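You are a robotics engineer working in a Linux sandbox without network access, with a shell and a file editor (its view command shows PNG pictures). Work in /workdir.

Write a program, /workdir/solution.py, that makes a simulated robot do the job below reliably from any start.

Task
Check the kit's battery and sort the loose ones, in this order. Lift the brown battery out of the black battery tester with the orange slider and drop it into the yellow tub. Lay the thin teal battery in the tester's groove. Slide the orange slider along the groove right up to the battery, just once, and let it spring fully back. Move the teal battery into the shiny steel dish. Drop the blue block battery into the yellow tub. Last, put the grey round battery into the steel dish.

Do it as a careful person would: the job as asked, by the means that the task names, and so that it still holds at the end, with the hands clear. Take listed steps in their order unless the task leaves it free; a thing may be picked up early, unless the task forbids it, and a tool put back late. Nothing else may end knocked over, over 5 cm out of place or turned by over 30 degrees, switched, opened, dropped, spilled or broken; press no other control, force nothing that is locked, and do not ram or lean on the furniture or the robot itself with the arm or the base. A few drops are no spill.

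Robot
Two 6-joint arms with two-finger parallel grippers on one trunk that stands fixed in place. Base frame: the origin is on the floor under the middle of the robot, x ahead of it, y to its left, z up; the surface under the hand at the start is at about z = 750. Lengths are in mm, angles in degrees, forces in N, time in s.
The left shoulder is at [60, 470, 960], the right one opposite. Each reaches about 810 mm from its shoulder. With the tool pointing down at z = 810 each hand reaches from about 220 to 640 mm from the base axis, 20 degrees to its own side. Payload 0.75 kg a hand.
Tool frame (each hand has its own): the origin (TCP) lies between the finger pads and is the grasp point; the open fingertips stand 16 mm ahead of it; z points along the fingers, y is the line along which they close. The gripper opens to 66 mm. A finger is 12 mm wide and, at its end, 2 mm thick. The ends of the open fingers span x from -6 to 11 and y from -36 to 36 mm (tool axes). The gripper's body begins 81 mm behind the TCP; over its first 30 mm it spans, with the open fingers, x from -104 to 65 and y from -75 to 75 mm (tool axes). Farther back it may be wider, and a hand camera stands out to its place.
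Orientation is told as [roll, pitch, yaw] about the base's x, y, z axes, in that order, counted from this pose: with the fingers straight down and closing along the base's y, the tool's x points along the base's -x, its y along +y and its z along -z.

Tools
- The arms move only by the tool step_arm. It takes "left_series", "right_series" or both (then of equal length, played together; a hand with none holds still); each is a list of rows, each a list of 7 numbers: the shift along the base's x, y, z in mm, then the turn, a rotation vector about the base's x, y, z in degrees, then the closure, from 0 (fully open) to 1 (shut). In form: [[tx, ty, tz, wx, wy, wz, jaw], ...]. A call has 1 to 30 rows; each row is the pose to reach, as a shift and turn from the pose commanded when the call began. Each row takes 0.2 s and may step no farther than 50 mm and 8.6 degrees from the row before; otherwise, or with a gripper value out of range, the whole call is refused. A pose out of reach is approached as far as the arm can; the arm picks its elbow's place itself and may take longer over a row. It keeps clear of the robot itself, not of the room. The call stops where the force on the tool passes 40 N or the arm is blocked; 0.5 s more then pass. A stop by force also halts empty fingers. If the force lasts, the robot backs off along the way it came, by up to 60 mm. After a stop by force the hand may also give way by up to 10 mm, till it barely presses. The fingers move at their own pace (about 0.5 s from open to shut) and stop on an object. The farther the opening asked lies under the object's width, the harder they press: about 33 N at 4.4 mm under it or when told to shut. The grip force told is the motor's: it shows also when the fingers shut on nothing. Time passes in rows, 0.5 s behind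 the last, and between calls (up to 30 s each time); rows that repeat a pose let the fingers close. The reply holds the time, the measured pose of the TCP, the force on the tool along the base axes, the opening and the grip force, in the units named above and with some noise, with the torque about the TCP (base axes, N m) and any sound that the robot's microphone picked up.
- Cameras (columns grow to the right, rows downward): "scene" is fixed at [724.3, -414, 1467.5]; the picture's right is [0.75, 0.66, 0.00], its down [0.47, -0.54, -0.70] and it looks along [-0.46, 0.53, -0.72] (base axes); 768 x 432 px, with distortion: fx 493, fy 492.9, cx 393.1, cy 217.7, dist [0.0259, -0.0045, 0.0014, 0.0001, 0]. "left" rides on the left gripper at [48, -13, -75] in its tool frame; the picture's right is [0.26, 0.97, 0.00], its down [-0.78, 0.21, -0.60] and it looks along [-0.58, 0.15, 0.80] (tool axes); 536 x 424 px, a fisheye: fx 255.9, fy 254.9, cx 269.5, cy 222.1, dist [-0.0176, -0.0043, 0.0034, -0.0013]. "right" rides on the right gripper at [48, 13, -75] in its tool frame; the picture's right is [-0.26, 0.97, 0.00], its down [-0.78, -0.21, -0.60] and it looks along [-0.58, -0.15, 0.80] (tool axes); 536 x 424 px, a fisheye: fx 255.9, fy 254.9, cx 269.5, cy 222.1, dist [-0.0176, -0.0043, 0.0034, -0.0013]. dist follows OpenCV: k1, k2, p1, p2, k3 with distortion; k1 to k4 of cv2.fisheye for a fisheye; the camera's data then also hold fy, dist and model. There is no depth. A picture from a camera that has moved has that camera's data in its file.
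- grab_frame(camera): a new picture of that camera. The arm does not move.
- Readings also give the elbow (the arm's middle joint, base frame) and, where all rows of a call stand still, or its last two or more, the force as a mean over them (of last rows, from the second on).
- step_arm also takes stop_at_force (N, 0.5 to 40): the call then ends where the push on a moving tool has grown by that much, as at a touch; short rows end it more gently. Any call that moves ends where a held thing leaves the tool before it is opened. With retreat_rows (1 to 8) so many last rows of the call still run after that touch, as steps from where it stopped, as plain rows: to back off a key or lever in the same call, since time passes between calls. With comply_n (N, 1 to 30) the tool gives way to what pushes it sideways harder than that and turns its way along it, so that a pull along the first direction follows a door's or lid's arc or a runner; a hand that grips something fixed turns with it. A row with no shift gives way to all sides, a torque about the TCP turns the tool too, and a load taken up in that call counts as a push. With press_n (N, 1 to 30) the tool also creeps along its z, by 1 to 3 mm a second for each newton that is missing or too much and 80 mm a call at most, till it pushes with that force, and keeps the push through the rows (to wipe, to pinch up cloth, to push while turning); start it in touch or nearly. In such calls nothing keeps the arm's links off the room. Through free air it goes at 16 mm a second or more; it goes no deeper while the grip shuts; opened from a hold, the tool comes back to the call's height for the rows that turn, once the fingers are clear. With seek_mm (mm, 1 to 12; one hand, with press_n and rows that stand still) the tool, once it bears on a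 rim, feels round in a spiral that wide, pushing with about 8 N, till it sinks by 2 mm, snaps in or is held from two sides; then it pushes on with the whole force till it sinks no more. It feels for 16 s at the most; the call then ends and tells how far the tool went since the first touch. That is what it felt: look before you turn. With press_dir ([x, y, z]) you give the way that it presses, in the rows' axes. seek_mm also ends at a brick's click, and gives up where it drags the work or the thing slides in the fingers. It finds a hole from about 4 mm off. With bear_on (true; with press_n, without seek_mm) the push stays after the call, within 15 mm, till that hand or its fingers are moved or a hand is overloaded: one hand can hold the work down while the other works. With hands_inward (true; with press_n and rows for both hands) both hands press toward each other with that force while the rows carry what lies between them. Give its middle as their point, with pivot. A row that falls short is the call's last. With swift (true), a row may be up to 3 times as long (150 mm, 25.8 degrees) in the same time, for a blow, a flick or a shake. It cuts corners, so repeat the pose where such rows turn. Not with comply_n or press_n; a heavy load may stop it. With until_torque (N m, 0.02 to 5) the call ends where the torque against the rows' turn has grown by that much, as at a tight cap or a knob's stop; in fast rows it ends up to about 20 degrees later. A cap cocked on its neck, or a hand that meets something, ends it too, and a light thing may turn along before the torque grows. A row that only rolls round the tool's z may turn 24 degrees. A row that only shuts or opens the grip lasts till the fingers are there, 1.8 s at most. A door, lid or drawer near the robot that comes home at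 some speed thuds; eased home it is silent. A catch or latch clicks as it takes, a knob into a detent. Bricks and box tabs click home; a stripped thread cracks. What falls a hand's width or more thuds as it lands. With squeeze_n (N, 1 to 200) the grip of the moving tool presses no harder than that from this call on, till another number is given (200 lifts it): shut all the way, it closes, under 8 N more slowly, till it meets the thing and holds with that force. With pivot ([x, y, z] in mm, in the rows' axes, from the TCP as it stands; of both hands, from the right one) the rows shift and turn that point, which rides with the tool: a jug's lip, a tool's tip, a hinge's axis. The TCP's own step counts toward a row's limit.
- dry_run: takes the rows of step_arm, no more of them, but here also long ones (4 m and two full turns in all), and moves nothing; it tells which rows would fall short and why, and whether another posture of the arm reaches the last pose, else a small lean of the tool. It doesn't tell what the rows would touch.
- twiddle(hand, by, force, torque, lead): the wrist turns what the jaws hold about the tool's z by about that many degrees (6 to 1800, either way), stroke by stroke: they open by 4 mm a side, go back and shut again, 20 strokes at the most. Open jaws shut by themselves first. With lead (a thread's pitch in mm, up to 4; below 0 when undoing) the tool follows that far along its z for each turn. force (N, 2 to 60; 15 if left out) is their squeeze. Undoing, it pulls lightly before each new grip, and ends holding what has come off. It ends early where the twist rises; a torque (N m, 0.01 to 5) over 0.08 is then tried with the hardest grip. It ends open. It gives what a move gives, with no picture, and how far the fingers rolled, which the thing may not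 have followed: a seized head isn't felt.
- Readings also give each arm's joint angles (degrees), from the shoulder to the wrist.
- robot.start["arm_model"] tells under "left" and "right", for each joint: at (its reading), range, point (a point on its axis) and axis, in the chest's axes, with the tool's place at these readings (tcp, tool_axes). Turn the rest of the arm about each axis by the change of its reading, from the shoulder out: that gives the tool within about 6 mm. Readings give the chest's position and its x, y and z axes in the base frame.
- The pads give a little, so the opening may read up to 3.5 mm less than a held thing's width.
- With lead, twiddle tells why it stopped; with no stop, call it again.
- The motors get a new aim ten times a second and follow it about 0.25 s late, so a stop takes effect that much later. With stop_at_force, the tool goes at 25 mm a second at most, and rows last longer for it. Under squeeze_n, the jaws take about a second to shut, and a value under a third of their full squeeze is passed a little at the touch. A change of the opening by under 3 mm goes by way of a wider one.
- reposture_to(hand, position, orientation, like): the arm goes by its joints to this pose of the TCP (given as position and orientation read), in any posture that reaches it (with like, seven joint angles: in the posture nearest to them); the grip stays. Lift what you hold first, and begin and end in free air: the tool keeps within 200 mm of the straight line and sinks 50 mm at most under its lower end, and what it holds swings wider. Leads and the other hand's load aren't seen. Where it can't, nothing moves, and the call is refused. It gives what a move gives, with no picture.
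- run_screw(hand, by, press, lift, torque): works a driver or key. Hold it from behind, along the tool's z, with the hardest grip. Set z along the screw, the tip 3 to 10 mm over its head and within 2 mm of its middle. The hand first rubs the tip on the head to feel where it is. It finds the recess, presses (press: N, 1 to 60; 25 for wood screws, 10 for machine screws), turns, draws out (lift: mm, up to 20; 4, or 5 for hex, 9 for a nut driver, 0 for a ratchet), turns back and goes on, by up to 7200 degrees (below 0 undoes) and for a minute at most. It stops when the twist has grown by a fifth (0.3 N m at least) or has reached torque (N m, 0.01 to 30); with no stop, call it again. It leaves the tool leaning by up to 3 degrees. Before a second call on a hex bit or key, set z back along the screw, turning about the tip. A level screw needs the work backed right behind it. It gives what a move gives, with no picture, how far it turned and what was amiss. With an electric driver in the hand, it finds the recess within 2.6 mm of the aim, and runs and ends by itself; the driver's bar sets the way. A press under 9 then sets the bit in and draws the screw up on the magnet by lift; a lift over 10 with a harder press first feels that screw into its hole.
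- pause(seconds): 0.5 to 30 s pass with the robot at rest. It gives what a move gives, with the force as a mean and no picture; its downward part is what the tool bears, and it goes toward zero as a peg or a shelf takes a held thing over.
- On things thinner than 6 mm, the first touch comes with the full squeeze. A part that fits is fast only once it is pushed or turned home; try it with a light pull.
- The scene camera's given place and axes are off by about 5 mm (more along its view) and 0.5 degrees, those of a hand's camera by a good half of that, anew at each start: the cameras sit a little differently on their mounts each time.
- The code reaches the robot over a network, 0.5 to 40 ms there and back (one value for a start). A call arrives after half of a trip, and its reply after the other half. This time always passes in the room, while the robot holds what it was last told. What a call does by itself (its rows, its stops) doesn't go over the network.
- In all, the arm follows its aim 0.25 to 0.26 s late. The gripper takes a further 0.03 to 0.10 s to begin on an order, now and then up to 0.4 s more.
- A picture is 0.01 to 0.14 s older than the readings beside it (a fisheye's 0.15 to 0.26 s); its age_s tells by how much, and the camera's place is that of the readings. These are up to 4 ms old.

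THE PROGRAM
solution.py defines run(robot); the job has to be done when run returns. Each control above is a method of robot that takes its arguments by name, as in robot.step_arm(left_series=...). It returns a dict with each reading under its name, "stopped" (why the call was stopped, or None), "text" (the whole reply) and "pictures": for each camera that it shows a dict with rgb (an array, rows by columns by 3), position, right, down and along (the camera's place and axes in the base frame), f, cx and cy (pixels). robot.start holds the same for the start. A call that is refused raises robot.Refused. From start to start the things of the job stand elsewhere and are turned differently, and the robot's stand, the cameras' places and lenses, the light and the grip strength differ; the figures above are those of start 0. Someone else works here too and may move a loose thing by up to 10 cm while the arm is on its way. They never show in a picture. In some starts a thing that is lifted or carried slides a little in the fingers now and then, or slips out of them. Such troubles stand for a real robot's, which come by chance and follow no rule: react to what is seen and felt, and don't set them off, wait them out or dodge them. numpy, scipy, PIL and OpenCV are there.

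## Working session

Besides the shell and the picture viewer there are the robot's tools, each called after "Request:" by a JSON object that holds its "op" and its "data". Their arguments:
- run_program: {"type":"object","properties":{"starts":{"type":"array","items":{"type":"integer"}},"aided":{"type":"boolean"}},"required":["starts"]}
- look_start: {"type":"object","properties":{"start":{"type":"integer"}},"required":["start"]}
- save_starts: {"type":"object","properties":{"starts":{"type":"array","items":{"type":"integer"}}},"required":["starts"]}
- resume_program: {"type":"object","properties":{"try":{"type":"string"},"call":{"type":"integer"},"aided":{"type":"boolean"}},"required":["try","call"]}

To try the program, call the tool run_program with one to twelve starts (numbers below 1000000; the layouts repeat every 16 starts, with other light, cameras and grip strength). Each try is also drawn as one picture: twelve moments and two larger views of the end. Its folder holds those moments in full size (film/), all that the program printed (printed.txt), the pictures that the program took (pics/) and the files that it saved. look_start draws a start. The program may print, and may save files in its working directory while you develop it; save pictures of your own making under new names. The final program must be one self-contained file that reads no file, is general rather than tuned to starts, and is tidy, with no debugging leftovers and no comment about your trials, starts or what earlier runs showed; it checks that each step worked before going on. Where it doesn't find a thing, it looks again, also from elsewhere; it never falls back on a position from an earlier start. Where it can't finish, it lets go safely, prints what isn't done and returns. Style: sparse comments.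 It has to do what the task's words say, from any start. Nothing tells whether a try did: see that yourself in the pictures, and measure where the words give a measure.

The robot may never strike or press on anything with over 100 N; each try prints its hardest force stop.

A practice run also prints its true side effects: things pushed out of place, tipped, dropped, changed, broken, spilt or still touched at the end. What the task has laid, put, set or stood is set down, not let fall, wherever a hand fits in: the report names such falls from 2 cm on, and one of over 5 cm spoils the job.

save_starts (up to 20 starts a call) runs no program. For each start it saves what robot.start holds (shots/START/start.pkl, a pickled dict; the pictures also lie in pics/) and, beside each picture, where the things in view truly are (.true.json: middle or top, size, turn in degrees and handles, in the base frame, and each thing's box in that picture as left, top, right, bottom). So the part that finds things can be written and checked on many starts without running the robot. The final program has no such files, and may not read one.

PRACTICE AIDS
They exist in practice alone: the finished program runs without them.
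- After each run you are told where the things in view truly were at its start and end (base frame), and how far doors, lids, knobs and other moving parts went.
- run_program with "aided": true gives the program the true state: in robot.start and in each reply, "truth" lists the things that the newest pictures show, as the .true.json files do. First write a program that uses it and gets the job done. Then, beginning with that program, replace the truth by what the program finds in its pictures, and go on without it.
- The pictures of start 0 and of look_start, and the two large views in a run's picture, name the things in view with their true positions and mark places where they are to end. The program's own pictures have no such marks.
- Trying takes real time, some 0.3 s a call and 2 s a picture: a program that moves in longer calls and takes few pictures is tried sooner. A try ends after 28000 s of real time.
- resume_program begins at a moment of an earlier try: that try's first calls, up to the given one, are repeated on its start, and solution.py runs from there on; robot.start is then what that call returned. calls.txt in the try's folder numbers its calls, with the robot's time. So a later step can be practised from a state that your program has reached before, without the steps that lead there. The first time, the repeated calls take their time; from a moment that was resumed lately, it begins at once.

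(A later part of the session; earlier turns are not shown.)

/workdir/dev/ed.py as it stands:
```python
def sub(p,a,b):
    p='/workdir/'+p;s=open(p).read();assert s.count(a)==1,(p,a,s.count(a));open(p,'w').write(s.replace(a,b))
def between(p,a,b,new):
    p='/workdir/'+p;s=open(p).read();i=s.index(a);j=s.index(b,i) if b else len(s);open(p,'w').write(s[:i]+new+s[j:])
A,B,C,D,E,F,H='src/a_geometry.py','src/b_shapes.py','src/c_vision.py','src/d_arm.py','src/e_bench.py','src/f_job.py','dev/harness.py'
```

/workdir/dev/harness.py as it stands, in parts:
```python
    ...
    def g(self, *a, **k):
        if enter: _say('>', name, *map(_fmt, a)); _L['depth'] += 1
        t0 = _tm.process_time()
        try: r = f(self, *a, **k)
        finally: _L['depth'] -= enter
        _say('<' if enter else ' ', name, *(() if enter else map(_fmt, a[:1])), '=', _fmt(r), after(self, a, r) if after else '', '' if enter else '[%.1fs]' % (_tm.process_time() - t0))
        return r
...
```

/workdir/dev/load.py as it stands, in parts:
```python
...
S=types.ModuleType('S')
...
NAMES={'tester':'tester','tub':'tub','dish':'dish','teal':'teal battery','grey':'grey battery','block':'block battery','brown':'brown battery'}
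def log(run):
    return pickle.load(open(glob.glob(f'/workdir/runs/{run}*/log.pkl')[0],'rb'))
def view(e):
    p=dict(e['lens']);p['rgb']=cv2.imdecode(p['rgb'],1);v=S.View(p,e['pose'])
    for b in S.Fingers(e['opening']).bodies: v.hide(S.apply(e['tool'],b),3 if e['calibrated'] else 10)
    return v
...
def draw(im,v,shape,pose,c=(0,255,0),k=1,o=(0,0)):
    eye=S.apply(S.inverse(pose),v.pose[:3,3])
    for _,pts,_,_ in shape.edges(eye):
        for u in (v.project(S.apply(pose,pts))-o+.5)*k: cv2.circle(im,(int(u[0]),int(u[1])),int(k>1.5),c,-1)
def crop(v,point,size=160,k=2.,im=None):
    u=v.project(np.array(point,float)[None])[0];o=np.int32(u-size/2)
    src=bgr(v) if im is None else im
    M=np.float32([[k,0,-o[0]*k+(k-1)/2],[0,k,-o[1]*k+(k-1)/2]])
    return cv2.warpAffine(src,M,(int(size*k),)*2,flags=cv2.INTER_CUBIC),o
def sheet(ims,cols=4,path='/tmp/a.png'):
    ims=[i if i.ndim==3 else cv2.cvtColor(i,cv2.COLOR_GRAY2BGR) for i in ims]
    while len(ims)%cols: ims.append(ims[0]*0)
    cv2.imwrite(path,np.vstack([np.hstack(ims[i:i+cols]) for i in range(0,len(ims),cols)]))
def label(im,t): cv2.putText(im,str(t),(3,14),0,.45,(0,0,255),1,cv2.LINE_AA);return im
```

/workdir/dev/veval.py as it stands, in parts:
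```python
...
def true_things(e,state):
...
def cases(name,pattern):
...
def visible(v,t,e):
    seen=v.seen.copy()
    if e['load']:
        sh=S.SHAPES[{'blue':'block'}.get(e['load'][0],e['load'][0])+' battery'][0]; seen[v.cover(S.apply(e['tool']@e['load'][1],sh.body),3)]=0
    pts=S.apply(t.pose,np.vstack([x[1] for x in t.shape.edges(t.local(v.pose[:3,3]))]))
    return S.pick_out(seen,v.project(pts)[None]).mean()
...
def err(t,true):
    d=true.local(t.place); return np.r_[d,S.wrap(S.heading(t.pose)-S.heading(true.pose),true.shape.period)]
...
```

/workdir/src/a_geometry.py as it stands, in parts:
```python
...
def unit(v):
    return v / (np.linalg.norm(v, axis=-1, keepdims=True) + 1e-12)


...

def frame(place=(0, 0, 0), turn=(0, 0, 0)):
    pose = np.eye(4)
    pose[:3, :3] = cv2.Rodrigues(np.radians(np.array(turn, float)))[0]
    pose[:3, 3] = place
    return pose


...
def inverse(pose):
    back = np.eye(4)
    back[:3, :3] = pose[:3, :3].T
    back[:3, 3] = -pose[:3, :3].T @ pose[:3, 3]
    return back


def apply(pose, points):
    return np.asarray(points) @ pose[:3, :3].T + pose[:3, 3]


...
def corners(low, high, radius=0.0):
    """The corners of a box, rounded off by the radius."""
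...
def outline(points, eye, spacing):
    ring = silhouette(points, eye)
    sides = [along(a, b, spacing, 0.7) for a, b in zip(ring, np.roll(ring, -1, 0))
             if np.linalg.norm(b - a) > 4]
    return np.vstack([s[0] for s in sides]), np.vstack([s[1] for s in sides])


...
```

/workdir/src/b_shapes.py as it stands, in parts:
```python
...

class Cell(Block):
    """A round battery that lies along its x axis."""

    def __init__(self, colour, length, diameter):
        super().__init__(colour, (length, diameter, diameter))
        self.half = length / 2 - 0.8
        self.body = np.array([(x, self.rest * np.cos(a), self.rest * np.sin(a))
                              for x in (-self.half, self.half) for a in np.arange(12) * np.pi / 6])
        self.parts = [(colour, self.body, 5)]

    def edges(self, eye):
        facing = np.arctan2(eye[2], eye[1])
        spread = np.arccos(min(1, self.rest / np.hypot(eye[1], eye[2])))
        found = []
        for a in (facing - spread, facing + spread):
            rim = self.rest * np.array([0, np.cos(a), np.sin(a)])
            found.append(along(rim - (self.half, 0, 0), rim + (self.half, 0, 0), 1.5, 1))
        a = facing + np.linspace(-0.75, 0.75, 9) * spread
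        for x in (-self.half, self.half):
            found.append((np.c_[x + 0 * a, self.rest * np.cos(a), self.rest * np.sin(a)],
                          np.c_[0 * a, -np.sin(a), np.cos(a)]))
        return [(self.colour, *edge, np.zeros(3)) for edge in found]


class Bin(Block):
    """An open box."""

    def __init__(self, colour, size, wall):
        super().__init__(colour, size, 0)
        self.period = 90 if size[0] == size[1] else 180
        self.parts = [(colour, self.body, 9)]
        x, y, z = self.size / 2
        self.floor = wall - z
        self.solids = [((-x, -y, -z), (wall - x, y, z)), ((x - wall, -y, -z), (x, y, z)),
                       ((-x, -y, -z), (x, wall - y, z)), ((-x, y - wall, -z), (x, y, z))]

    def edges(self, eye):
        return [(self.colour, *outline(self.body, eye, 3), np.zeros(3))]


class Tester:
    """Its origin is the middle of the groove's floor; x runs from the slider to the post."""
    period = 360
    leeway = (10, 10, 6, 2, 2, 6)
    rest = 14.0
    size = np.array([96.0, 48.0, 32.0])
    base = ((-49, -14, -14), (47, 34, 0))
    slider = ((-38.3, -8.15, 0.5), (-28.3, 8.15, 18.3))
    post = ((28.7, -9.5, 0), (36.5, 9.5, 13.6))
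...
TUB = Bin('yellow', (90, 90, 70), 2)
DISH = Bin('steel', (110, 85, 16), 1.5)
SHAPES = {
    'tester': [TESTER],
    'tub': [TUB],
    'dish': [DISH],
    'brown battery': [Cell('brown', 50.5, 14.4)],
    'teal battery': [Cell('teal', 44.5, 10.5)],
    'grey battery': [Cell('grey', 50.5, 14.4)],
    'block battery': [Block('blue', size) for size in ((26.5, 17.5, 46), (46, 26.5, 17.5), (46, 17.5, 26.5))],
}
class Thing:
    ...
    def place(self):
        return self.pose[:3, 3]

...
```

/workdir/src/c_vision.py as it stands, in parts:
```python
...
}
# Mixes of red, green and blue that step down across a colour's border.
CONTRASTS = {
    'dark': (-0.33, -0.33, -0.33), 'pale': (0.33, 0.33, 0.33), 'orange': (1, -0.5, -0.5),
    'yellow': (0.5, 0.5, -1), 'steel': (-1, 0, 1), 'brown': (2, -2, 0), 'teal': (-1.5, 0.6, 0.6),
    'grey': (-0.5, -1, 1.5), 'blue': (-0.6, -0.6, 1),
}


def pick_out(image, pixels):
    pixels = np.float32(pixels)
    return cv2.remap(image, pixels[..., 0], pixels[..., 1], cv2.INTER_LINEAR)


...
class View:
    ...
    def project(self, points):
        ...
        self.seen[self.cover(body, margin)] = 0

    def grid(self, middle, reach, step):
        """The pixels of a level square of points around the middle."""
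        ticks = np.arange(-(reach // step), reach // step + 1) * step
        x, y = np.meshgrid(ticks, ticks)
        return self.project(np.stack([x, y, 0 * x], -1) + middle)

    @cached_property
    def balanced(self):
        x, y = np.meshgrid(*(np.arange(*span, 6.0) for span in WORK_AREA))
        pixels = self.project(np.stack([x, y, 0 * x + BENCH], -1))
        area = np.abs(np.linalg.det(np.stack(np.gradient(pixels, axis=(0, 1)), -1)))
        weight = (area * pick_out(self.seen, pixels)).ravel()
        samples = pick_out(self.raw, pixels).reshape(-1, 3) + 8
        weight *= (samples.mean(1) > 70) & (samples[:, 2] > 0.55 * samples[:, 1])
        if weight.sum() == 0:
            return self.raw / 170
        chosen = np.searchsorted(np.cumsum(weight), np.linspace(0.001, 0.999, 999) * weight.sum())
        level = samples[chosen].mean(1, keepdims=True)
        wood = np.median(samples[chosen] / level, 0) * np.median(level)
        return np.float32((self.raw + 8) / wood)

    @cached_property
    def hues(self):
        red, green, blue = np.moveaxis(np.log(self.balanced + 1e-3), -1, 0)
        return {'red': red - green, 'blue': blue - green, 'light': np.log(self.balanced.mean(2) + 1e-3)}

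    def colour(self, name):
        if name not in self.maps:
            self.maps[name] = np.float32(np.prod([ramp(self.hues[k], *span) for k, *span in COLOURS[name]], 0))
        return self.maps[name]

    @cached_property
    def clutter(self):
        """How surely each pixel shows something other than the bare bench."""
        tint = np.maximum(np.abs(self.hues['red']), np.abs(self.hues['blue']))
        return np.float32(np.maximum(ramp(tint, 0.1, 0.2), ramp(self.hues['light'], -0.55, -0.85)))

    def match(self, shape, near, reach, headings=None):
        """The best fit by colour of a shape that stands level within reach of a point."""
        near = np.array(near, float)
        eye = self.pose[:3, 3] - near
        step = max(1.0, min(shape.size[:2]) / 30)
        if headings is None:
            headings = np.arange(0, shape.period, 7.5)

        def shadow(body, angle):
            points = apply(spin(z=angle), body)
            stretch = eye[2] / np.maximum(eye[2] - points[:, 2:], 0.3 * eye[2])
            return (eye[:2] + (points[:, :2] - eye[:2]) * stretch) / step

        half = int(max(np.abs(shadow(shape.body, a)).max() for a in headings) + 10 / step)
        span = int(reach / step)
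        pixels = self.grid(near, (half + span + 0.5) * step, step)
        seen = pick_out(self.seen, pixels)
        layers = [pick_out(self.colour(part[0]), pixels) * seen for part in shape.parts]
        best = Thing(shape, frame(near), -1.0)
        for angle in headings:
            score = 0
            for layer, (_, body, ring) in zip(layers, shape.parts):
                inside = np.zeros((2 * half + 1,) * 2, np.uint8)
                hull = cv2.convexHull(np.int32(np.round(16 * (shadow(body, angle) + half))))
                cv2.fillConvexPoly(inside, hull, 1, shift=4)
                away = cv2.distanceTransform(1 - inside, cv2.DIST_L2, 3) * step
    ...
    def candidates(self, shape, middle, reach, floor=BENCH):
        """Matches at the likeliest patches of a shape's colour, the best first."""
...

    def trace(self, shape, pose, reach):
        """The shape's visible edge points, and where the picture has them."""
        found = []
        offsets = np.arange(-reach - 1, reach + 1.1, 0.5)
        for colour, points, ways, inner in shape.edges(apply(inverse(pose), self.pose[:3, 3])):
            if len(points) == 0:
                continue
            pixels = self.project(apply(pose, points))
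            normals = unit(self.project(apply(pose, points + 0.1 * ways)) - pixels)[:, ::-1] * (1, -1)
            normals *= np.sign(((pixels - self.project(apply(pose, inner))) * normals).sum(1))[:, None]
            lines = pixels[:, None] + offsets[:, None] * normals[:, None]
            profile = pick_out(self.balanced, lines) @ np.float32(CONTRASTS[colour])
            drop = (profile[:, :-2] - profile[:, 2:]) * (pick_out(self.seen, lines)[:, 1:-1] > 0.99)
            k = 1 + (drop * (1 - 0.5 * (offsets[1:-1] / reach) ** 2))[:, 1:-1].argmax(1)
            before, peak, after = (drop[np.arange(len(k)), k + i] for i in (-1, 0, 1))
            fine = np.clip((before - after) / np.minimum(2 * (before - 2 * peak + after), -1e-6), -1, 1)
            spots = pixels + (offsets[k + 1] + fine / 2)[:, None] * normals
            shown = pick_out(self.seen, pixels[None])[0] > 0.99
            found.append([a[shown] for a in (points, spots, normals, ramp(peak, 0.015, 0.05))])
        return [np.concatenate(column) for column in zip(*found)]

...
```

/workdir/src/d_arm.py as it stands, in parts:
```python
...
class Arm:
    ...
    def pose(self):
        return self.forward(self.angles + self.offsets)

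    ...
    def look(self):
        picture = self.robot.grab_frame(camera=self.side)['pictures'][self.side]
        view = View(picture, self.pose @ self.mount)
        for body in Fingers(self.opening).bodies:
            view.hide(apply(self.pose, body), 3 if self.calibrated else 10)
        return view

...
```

View /tmp/a.png

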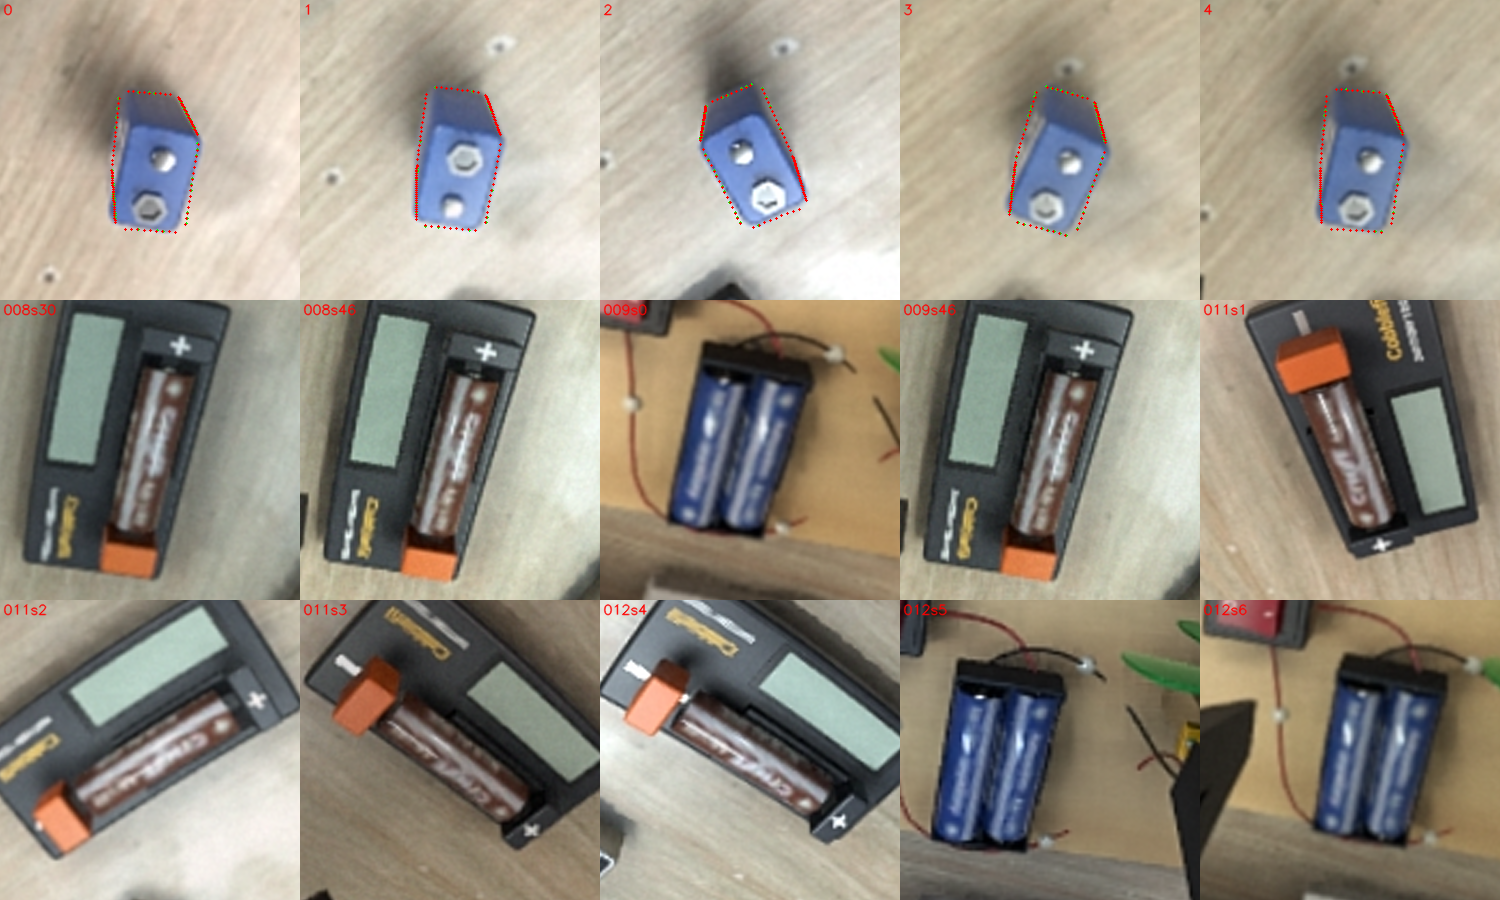

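```bash
cd /workdir/dev && python3 - <<'E'
from ed import *
between(B,"class Cell","class Tester",'''class Cell(Block):
    """A round battery that lies along its x axis."""

    def __init__(self, colour, length, diameter):
        super().__init__(colour, (length, diameter, diameter))
        self.half = length / 2 - 0.8
        self.body = np.array([(x, self.rest * np.cos(a), self.rest * np.sin(a))
                              for x in (-self.half, self.half) for a in np.arange(12) * np.pi / 6])
        self.parts = [(colour, self.body, 5)]

    def edges(self, eye):
        """Three pieces of each flank, and both ends."""
        facing = np.arctan2(eye[2], eye[1])
        spread = np.arccos(min(1, self.rest / np.hypot(eye[1], eye[2])))
        share = np.linspace(-1, 1, 8)
        pieces = [((k + 0.45 * share) * self.half / 1.5, facing + side * spread + 0 * share, (1, 0))
                  for side in (-1, 1) for k in (-1, 0, 1)]
        pieces += [(end * self.half + 0 * share, facing + 0.6 * spread * share, (0, 1)) for end in (-1, 1)]
        return [(self.colour, np.c_[x, self.rest * np.cos(a), self.rest * np.sin(a)],
                 np.c_[straight + 0 * a, -bent * np.sin(a), bent * np.cos(a)], np.zeros(3))
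                for x, a, (straight, bent) in pieces]


class Bin(Block):
    """An open box; if its outside mirrors the bench, only its mouth stands out."""

    def __init__(self, colour, size, wall, mirrors=False):
        super().__init__(colour, size, 0)
        self.period = 90 if size[0] == size[1] else 180
        x, y, z = self.size / 2
        self.look = corners((-x, -y, z if mirrors else -z), (x, y, z))
        self.parts = [(colour, self.look, 9)]
        self.floor = wall - z
        self.solids = [((-x, -y, -z), (wall - x, y, z)), ((x - wall, -y, -z), (x, y, z)),
                       ((-x, -y, -z), (x, wall - y, z)), ((-x, y - wall, -z), (x, y, z))]

    def edges(self, eye):
        return [(self.colour, *outline(self.look, eye, 3), self.look.mean(0))]


''')
sub(B,"DISH = Bin('steel', (110, 85, 16), 1.5)","DISH = Bin('steel', (110, 85, 16), 1.5, mirrors=True)")
sub(B,"((26.5, 17.5, 46), (46, 26.5, 17.5), (46, 17.5, 26.5))","((26.5, 17.5, 44), (44, 26.5, 17.5), (44, 17.5, 26.5))")
between(C,"# Mixes of red","def pick_out",'''# Mixes of red, green and blue that step down across a colour's border.
CONTRASTS = {
    'dark': (-0.33, -0.33, -0.33), 'pale': (0.33, 0.33, 0.33), 'orange': (1, -0.5, -0.5),
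    'yellow': (0.5, 0.5, -1), 'steel': (-1, 0, 1), 'blue': (-0.5, -0.3, 0.8),
}
# These colours keep their hue in light and shade, so their borders are sought in the hue alone.
BY_HUE = ('steel', 'blue')


''')
sub(C,"""            profile = pick_out(self.balanced, lines) @ np.float32(CONTRASTS[colour])
""","""            profile = pick_out(self.balanced, lines)
            profile = (np.log(profile + 0.1) if colour in BY_HUE else profile) @ np.float32(CONTRASTS[colour])
""")
sub(C,"""    def trace(self, shape, pose, reach):""",'''    @cached_property
    def slopes(self):
        """The change per pixel of brightness and hue, to the right and downward."""
        image = np.float32(np.dstack([self.hues['light'], 1.5 * self.hues['red'], 1.5 * self.hues['blue']]))
        return [cv2.Sobel(image, -1, *order, scale=1 / 8) * self.seen[..., None] for order in ((1, 0), (0, 1))]

    def rate_cell(self, shape, pose, steps):
        """How well a cell's outline and colour fit after each of the steps (along, across, turn)."""
        eye = apply(inverse(pose), self.pose[:3, 3])
        points, ways = (np.array([edge[k] for edge in shape.edges(eye)]) for k in (1, 2))
        normals = unit(self.project(apply(pose, points + 0.1 * ways)) - self.project(apply(pose, points)))
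        normals = normals[..., ::-1] * (1, -1)
        x, y, turn = np.array(steps, float).T[..., None]
        cos, sin = np.cos(np.radians(turn)), np.sin(np.radians(turn))

        def sample(image, local):
            a, b, c = local.reshape(-1, 3).T
            stepped = np.stack([x + cos * a - sin * b, y + sin * a + cos * b, c + 0 * x], -1)
            values = pick_out(image, self.project(apply(pose, stepped)))
            return values.reshape(len(steps), *local.shape[:-1], -1)

        slope = sum(sample(self.slopes[k], points) * normals[..., k, None] for k in (0, 1))
        shown = sample(self.seen, points).mean((2, 3))
        strength = np.linalg.norm(slope.mean(2), axis=2) / np.maximum(shown, 0.3)
        edges = (shown * strength / (strength + 0.06)).sum(1) / np.maximum(shown.sum(1), 4)
        colour, sparse = self.colour(shape.colour) * self.seen, points[:, ::3]
        inside = np.vstack([sparse[:6] * (1, k, k) for k in (0.25, 0.7)])
        outside = np.vstack([sparse[:6] * (1, 1.45, 1.45), sparse[6:] * (1.12, 1, 1)])
        shares = [sample(colour, local).mean((1, 2, 3)) / np.maximum(sample(self.seen, local).mean((1, 2, 3)), 0.5)
                  for local in (inside, outside)]
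        return edges, shares[0] - shares[1]

    def settle(self, shape, pose, along=8, across=6, turn=9):
        """Shifts and turns a cell's pose, by up to so much, to where it fits the picture best."""
        def ticks(reach, step):
            return np.arange(-(reach // step), reach // step + 1) * step

        step = np.zeros(3)
        for x, y, t in ((ticks(along, 4), ticks(across, 0.5), ticks(turn, 1.5)), (ticks(along, 0.5), [0], [0]),
                        ([0], ticks(min(across, 1), 0.2), ticks(min(turn, 2), 0.5))):
            steps = step + np.array(list(itertools.product(x, y, t)))
            edges, colour = self.rate_cell(shape, pose, steps)
            best = np.argmax(edges + 0.4 * colour)
            step = steps[best]
        thing = Thing(shape, pose @ frame((*step[:2], 0), (0, 0, step[2])), edges[best])
        thing.tint = colour[best]
        return thing

    def trace(self, shape, pose, reach):''')
E
cat > ceval.py <<'E'
from veval import *
name=NAMES[sys.argv[1]]; rng=np.random.default_rng(0); ims=[]; E=[]; show=int(sys.argv[3]); maxd=float(sys.argv[4]) if len(sys.argv)>4 else 230
for r,e,state,dist,ang in cases(name,sys.argv[2]):
    v=view(e); true=state[name]
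    if dist>maxd or true.place[1]>480 or visible(v,true,e)<0.8: continue
    where='groove' if true.place[2]>765 else 'dish' if 'dish' in state and np.all(np.abs(state['dish'].local(true.place)[:2])<(55,42)) else 'bench'
    t0=time.time(); g=v.match(true.shape,true.place+np.r_[rng.uniform(-8,8,2),0],25)
    f=v.settle(true.shape,true.pose@S.frame(np.r_[rng.uniform(-3,3,2),0],(0,0,rng.uniform(-5,5)))); t0=time.time()-t0
    f2=v.settle(true.shape,g.pose)
    d=err(f,true); d2=err(f2,f); E.append((where,np.r_[d[[0,1,3]],d2[[0,1,3]],g.score,f.score,f.tint,t0]))
    if len(ims)<abs(show) and (show<0 and rng.random()<.3 or abs(d[1])>2.5 or abs(d[3])>3 or abs(d[0])>4 or abs(d2[1])>1 or abs(d2[0])>2):
        print(len(ims),r,e['n'],where,'d%.0f'%dist,d[[0,1,3]],d2[[0,1,3]],'%.2f %.2f %.2f'%(g.score,f.score,f.tint))
        size=int(50*255/dist*1.6); k=300/size; im,o=crop(v,true.place,size,k); im=cv2.resize(im,(300,300))
        draw(im,v,true.shape,f2.pose,(0,0,255),k,o); draw(im,v,true.shape,f.pose,(0,255,0),k,o); ims.append(label(im,len(ims)))
np.set_printoptions(precision=2)
for w in ('bench','groove','dish'):
    X=np.array([x for k,x in E if k==w])
    if len(X): print(w,len(X),'mean',X[:,:3].mean(0),'sd',X[:,:3].std(0),'max',np.abs(X[:,:3]).max(0),'\n   match/edge/tint min',X[:,6:9].min(0),'median',np.median(X[:,6:9],0),'t',X[:,9].mean().round(2))
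if ims: sheet(ims,5)
E
python3 ceval.py teal '009*,011*,012*' 10; cp /tmp/a.png /tmp/b.png; python3 ceval.py grey '009*,011*,012*' 10;  python3 -c "
import cv2,numpy as np; cv2.imwrite('/tmp/a.png',np.vstack([cv2.imread('/tmp/b.png'),cv2.imread('/tmp/a.png')]))"
```

```text
0 009s0 222 dish d181 [0.7 3.9 0.6] [ 0.1  0.  -0.1] 0.27 0.80 0.31
1 009s0 232 dish d191 [0.9 2.8 0.3] [ 0.1 -0.   0.2] 0.23 0.79 0.25
2 011s1 104 groove d131 [ 1.6 -0.4 -3.4] [-1.2 -0.1  4.9] 0.63 0.79 0.62
3 011s3 112 groove d124 [-0.9 -0.8  0.6] [2.3 0.  0.4] 0.47 0.78 0.50
4 011s3 183 dish d188 [2.4 3.  0.6] [-0.5 -0.  -0.1] 0.33 0.78 0.45
5 012s4 101 groove d175 [ 0.   0.8 -0.4] [-5.3 -0.4  0.4] 0.56 0.84 0.46
6 012s5 64 bench d187 [5.2 1.3 1.2] [-0.2 -0.1 -0.2] 0.54 0.81 0.57
7 012s5 68 bench d124 [ 5.4  1.1 -1.1] [-0.2  0.1  0.1] 0.49 0.78 0.56
bench 24 mean [0.58 0.53 0.16] sd [2.16 0.76 0.69] max [5.44 2.44 1.27] 
   match/edge/tint min [0.32 0.72 0.43] median [0.45 0.77 0.5 ] t 0.19
groove 72 mean [ 0.58  0.14 -0.16] sd [0.81 0.79 0.92] max [2.52 2.14 3.41] 
   match/edge/tint min [0.32 0.77 0.31] median [0.61 0.8  0.62] t 0.2
dish 19 mean [1.24 0.98 0.14] sd [0.97 1.37 0.44] max [2.97 3.91 0.8 ] 
   match/edge/tint min [0.23 0.71 0.25] median [0.49 0.8  0.6 ] t 0.21
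0 009s0 207 bench d185 [-0.2 -3.1  0.1] [-0.1  0.1 -0.1] 0.78 0.56 0.88
1 009s0 209 bench d174 [-1.8 -4.  -0.1] [ 0.6 -0.1  0.1] 0.68 0.60 0.79
2 009s0 213 bench d113 [-0.8 -3.2 -0.2] [ 0.3 -0.   0.2] 0.61 0.64 0.77
3 009s0 232 dish d168 [ 2.8  0.8 -0.8] [-12.2 -19.3 -57.7] 0.42 0.71 -0.06
4 011s1 171 dish d197 [-1.2 -0.1 -1.4] [ 16.9   7.3 -59.1] 0.29 0.52 0.29
5 011s3 157 bench d178 [-0.  -3.1  0.6] [ 0.3  0.1 -0.1] 0.68 0.64 0.77
6 011s3 183 dish d181 [1.5 1.9 0.6] [-23.9  -3.8  88.9] 0.26 0.77 0.27
7 012s4 177 bench d199 [ 0.6 -2.8 -0.2] [-0.4  0.   0.2] 0.72 0.59 0.85
8 012s5 172 bench d116 [-6.3 -0.3  2.2] [-11.7  18.5  -1.2] 0.54 0.22 0.00
9 012s6 171 dish d186 [ 1.9 -1.2 -3.2] [-29.2  11.2  61.7] 0.30 0.59 0.26
bench 31 mean [-0.35 -0.89 -0.06] sd [1.38 1.33 0.62] max [6.31 3.99 2.19] 
   match/edge/tint min [0.54 0.22 0.  ] median [0.69 0.61 0.82] t 0.21
dish 7 mean [ 1.2   0.57 -0.77] sd [1.46 0.99 1.15] max [2.92 1.9  3.2 ] 
   match/edge/tint min [ 0.26  0.52 -0.06] median [0.42 0.71 0.29] t 0.21
```

View /tmp/a.png

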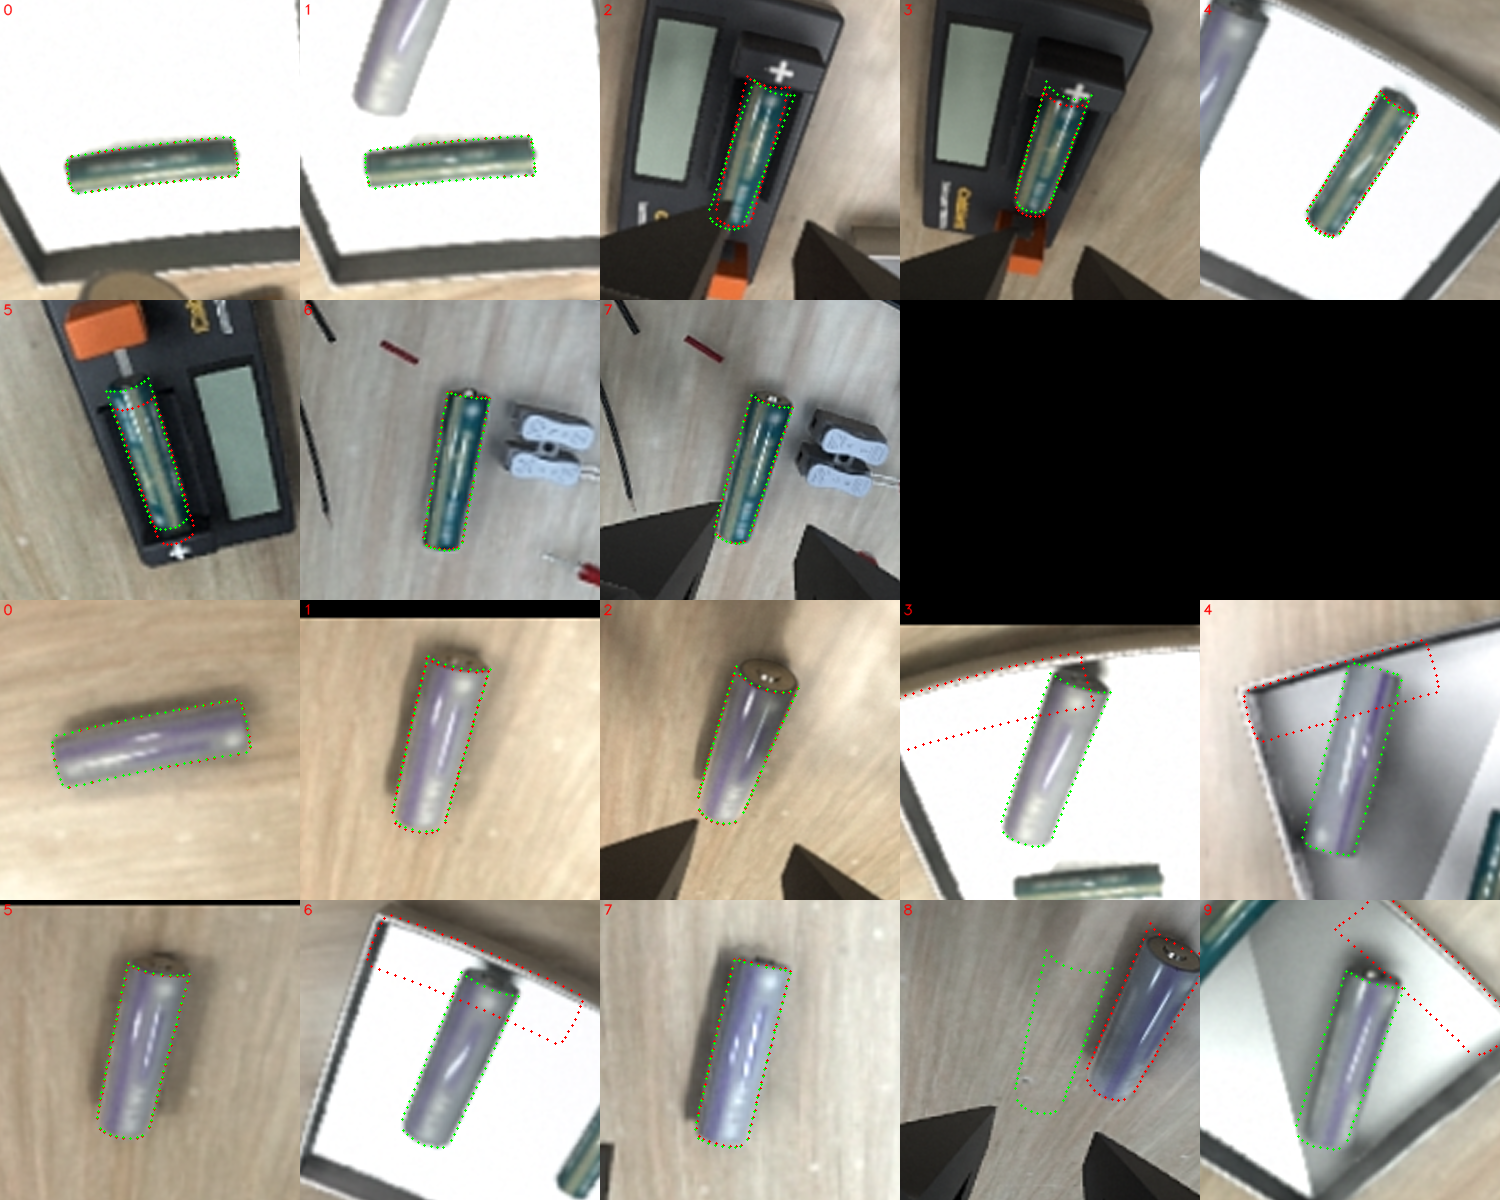

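```bash
cd /workdir/dev && python3 - <<'E'
from ed import *
between(C,"    def settle","    def trace",'''    def settle(self, shape, pose, reach=(8, 6, 9), pitch=(4, 0.5, 1.5), allowed=None):
        """Moves a cell (along, across, turn) to where it fits best; also tells how well its colour fits."""
        step = np.zeros(3)
        for spans, pitches in ((reach, pitch), ((min(8, reach[0]), 0, 0), (0.5, 1, 1)),
                               (np.minimum(reach, (1, 1, 2)), (0.5, 0.25, 0.5))):
            steps = step + np.array(list(itertools.product(*map(ticks, spans, pitches))))
            edges, colour = self.rate_cell(shape, pose, steps)
            best = np.argmax(edges + 0.4 * colour + (allowed(steps) if allowed else 0))
            step = steps[best]
        return Thing(shape, pose @ frame((*step[:2], 0), (0, 0, step[2])), edges[best]), colour[best]

''')
sub(C,"""        ticks = np.arange(-(reach // step), reach // step + 1) * step
        x, y = np.meshgrid(ticks, ticks)
""","""        x, y = np.meshgrid(ticks(reach, step), ticks(reach, step))
""")
sub(A,"def frame(",'''def ticks(reach, step):
    return np.arange(-(reach // step), reach // step + 1) * step


def frame(''')
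E
cat > neg.py <<'E'
from veval import *
# best cell candidates that are not the true cell
name=NAMES[sys.argv[1]]; shape=S.SHAPES[name][0]; out=[]; pos=[]
for r in sorted(sum((glob.glob('/workdir/runs/'+p) for p in sys.argv[2].split(',')),[])):
    L=pickle.load(open(r+'/log.pkl','rb')); state={}
    for i,e in enumerate(L['views']):
        true_things(e,state)
        if i%3 or not e['calibrated'] or e['load'] or e['tool'][2,3]<840 or e['tool'][2,3]>950: continue
        v=view(e); near=e['tool'][:3,3]+e['tool'][:3,2]*(e['tool'][2,3]-755)/-e['tool'][2,2]
        for g in v.candidates(shape,near,130)[:3]:
            if 'tub' in state and np.abs(state['tub'].local(g.place)[:2]).max()<45: continue
            f,t=v.settle(shape,g.pose); d=np.hypot(*(f.place-state[name].place)[:2]) if name in state else 99
            (pos if d<14 else out).append((f.score*t,g.score,f.score,t,r[-10:],e['n'],v,f))
out.sort(key=lambda x:-x[0]); pos.sort(key=lambda x:x[0]); ims=[]
for x in out[:10]+pos[:5]:
    print('%.2f match %.2f edge %.2f tint %.2f'%x[:4],*x[4:6]); v,f=x[6:]; size=int(50*255/np.linalg.norm(f.place-v.pose[:3,3])*2); k=200/size
    im,o=crop(v,f.place,size,k); im=cv2.resize(im,(200,200)); draw(im,v,shape,f.pose,(0,255,0),k,o); ims.append(label(im,'%.2f'%x[0]))
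print(len(pos),np.percentile([x[0] for x in pos],[10,50]).round(2)); sheet(ims,8,f'/tmp/{sys.argv[1]}.png')
E
(python3 neg.py teal '011*,012*' > /tmp/1.txt & python3 neg.py grey '011*,012*' > /tmp/2.txt; wait; python3 neg.py brown '011*,012*' > /tmp/3.txt); paste /tmp/1.txt /tmp/2.txt /tmp/3.txt | sed 's/match //g; s/edge //g; s/tint //g; s/_start/s/g';  python3 -c "
import cv2,numpy as np; cv2.imwrite('/tmp/a.png',np.vstack([cv2.imread('/tmp/%s.png'%k) for k in ('teal','grey','brown')]))"
```

```text
0.44 0.42 0.72 0.61 012s4 124	0.51 0.71 0.61 0.83 012s5 168	0.32 0.34 0.59 0.55 011s3 130
0.39 0.44 0.57 0.69 011s2 172	0.51 0.69 0.62 0.83 012s5 168	0.18 0.16 0.66 0.27 011s2 126
0.27 0.25 0.83 0.33 012s5 64	0.51 0.66 0.62 0.83 012s5 168	0.18 0.16 0.66 0.26 011s2 126
0.24 0.37 0.65 0.36 012s8 119	0.47 0.51 0.71 0.66 012s6 99	0.14 0.22 0.51 0.27 012s8 166
0.23 0.37 0.62 0.37 011s3 130	0.46 0.63 0.71 0.65 012s6 99	0.13 0.20 0.54 0.24 012s8 166
0.23 0.34 0.67 0.34 012s8 166	0.46 0.63 0.71 0.65 012s6 99	0.13 0.11 0.69 0.18 011s1 122
0.21 0.38 0.70 0.30 011s3 130	0.25 0.38 0.54 0.47 011s1 143	0.12 0.14 0.65 0.19 012s6 123
0.25 0.27 0.78 0.32 011s3 130	0.23 0.30 0.67 0.34 012s5 88	0.12 0.14 0.65 0.19 012s6 123
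0.31 0.52 0.77 0.39 011s3 106	0.21 0.36 0.55 0.37 012s6 29	0.11 0.17 0.50 0.23 012s8 119
0.31 0.26 0.72 0.44 012s4 97	0.19 0.35 0.63 0.31 012s8 166	0.11 0.17 0.48 0.22 012s8 119
0.32 0.54 0.76 0.42 011s3 106	0.38 0.51 0.70 0.54 011s2 172	
0.33 0.58 0.81 0.41 012s8 95	0.38 0.49 0.70 0.54 011s2 172	
34 [0.3 0.4]	0.38 0.44 0.70 0.54 011s2 172	
	0.38 0.37 0.46 0.82 011s2 147	
	0.47 0.69 0.54 0.86 011s2 147	
	16 [0.4 0.5]	Traceback (most recent call last):
  File "/workdir/dev/neg.py", line 18, in <module>
    print(len(pos),np.percentile([x[0] for x in pos],[10,50]).round(2)); sheet(ims,8,f'/tmp/{sys.argv[1]}.png')
                   ~~~~~~~~~~~~~^^^^^^^^^^^^^^^^^^^^^^^^^^^^^
    return _quantile_unchecked(
        a, q, axis, out, overwrite_input, method, keepdims, weights)
    return _ureduce(a,
                    func=_quantile_ureduce_func,
    ...<5 lines>...
                    overwrite_input=overwrite_input,
                    method=method)
    r = func(a, **kwargs)
    result = _quantile(arr,
                       quantiles=q,
    ...<2 lines>...
                       out=out,
                       weights=wgt)
    slices_having_nans = np.isnan(arr[-1, ...])
                                  ~~~^^^^^^^^^
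IndexError: index -1 is out of bounds for axis 0 with size 0
[ WARN:0@0.047] global loadsave.cpp:275 findDecoder imread_('/tmp/brown.png'): can't open/read file: check file path/integrity
Traceback (most recent call last):
  File "<string>", line 2, in <module>
    import cv2,numpy as np; cv2.imwrite('/tmp/a.png',np.vstack([cv2.imread('/tmp/%s.png'%k) for k in ('teal','grey','brown')]))
                                                     ~~~~~~~~~^^^^^^^^^^^^^^^^^^^^^^^^^^^^^^^^^^^^^^^^^^^^^^^^^^^^^^^^^^^^^^^^
ValueError: all the input arrays must have same number of dimensions, but the array at index 0 has 3 dimension(s) and the array at index 2 has 2 dimension(s)
```

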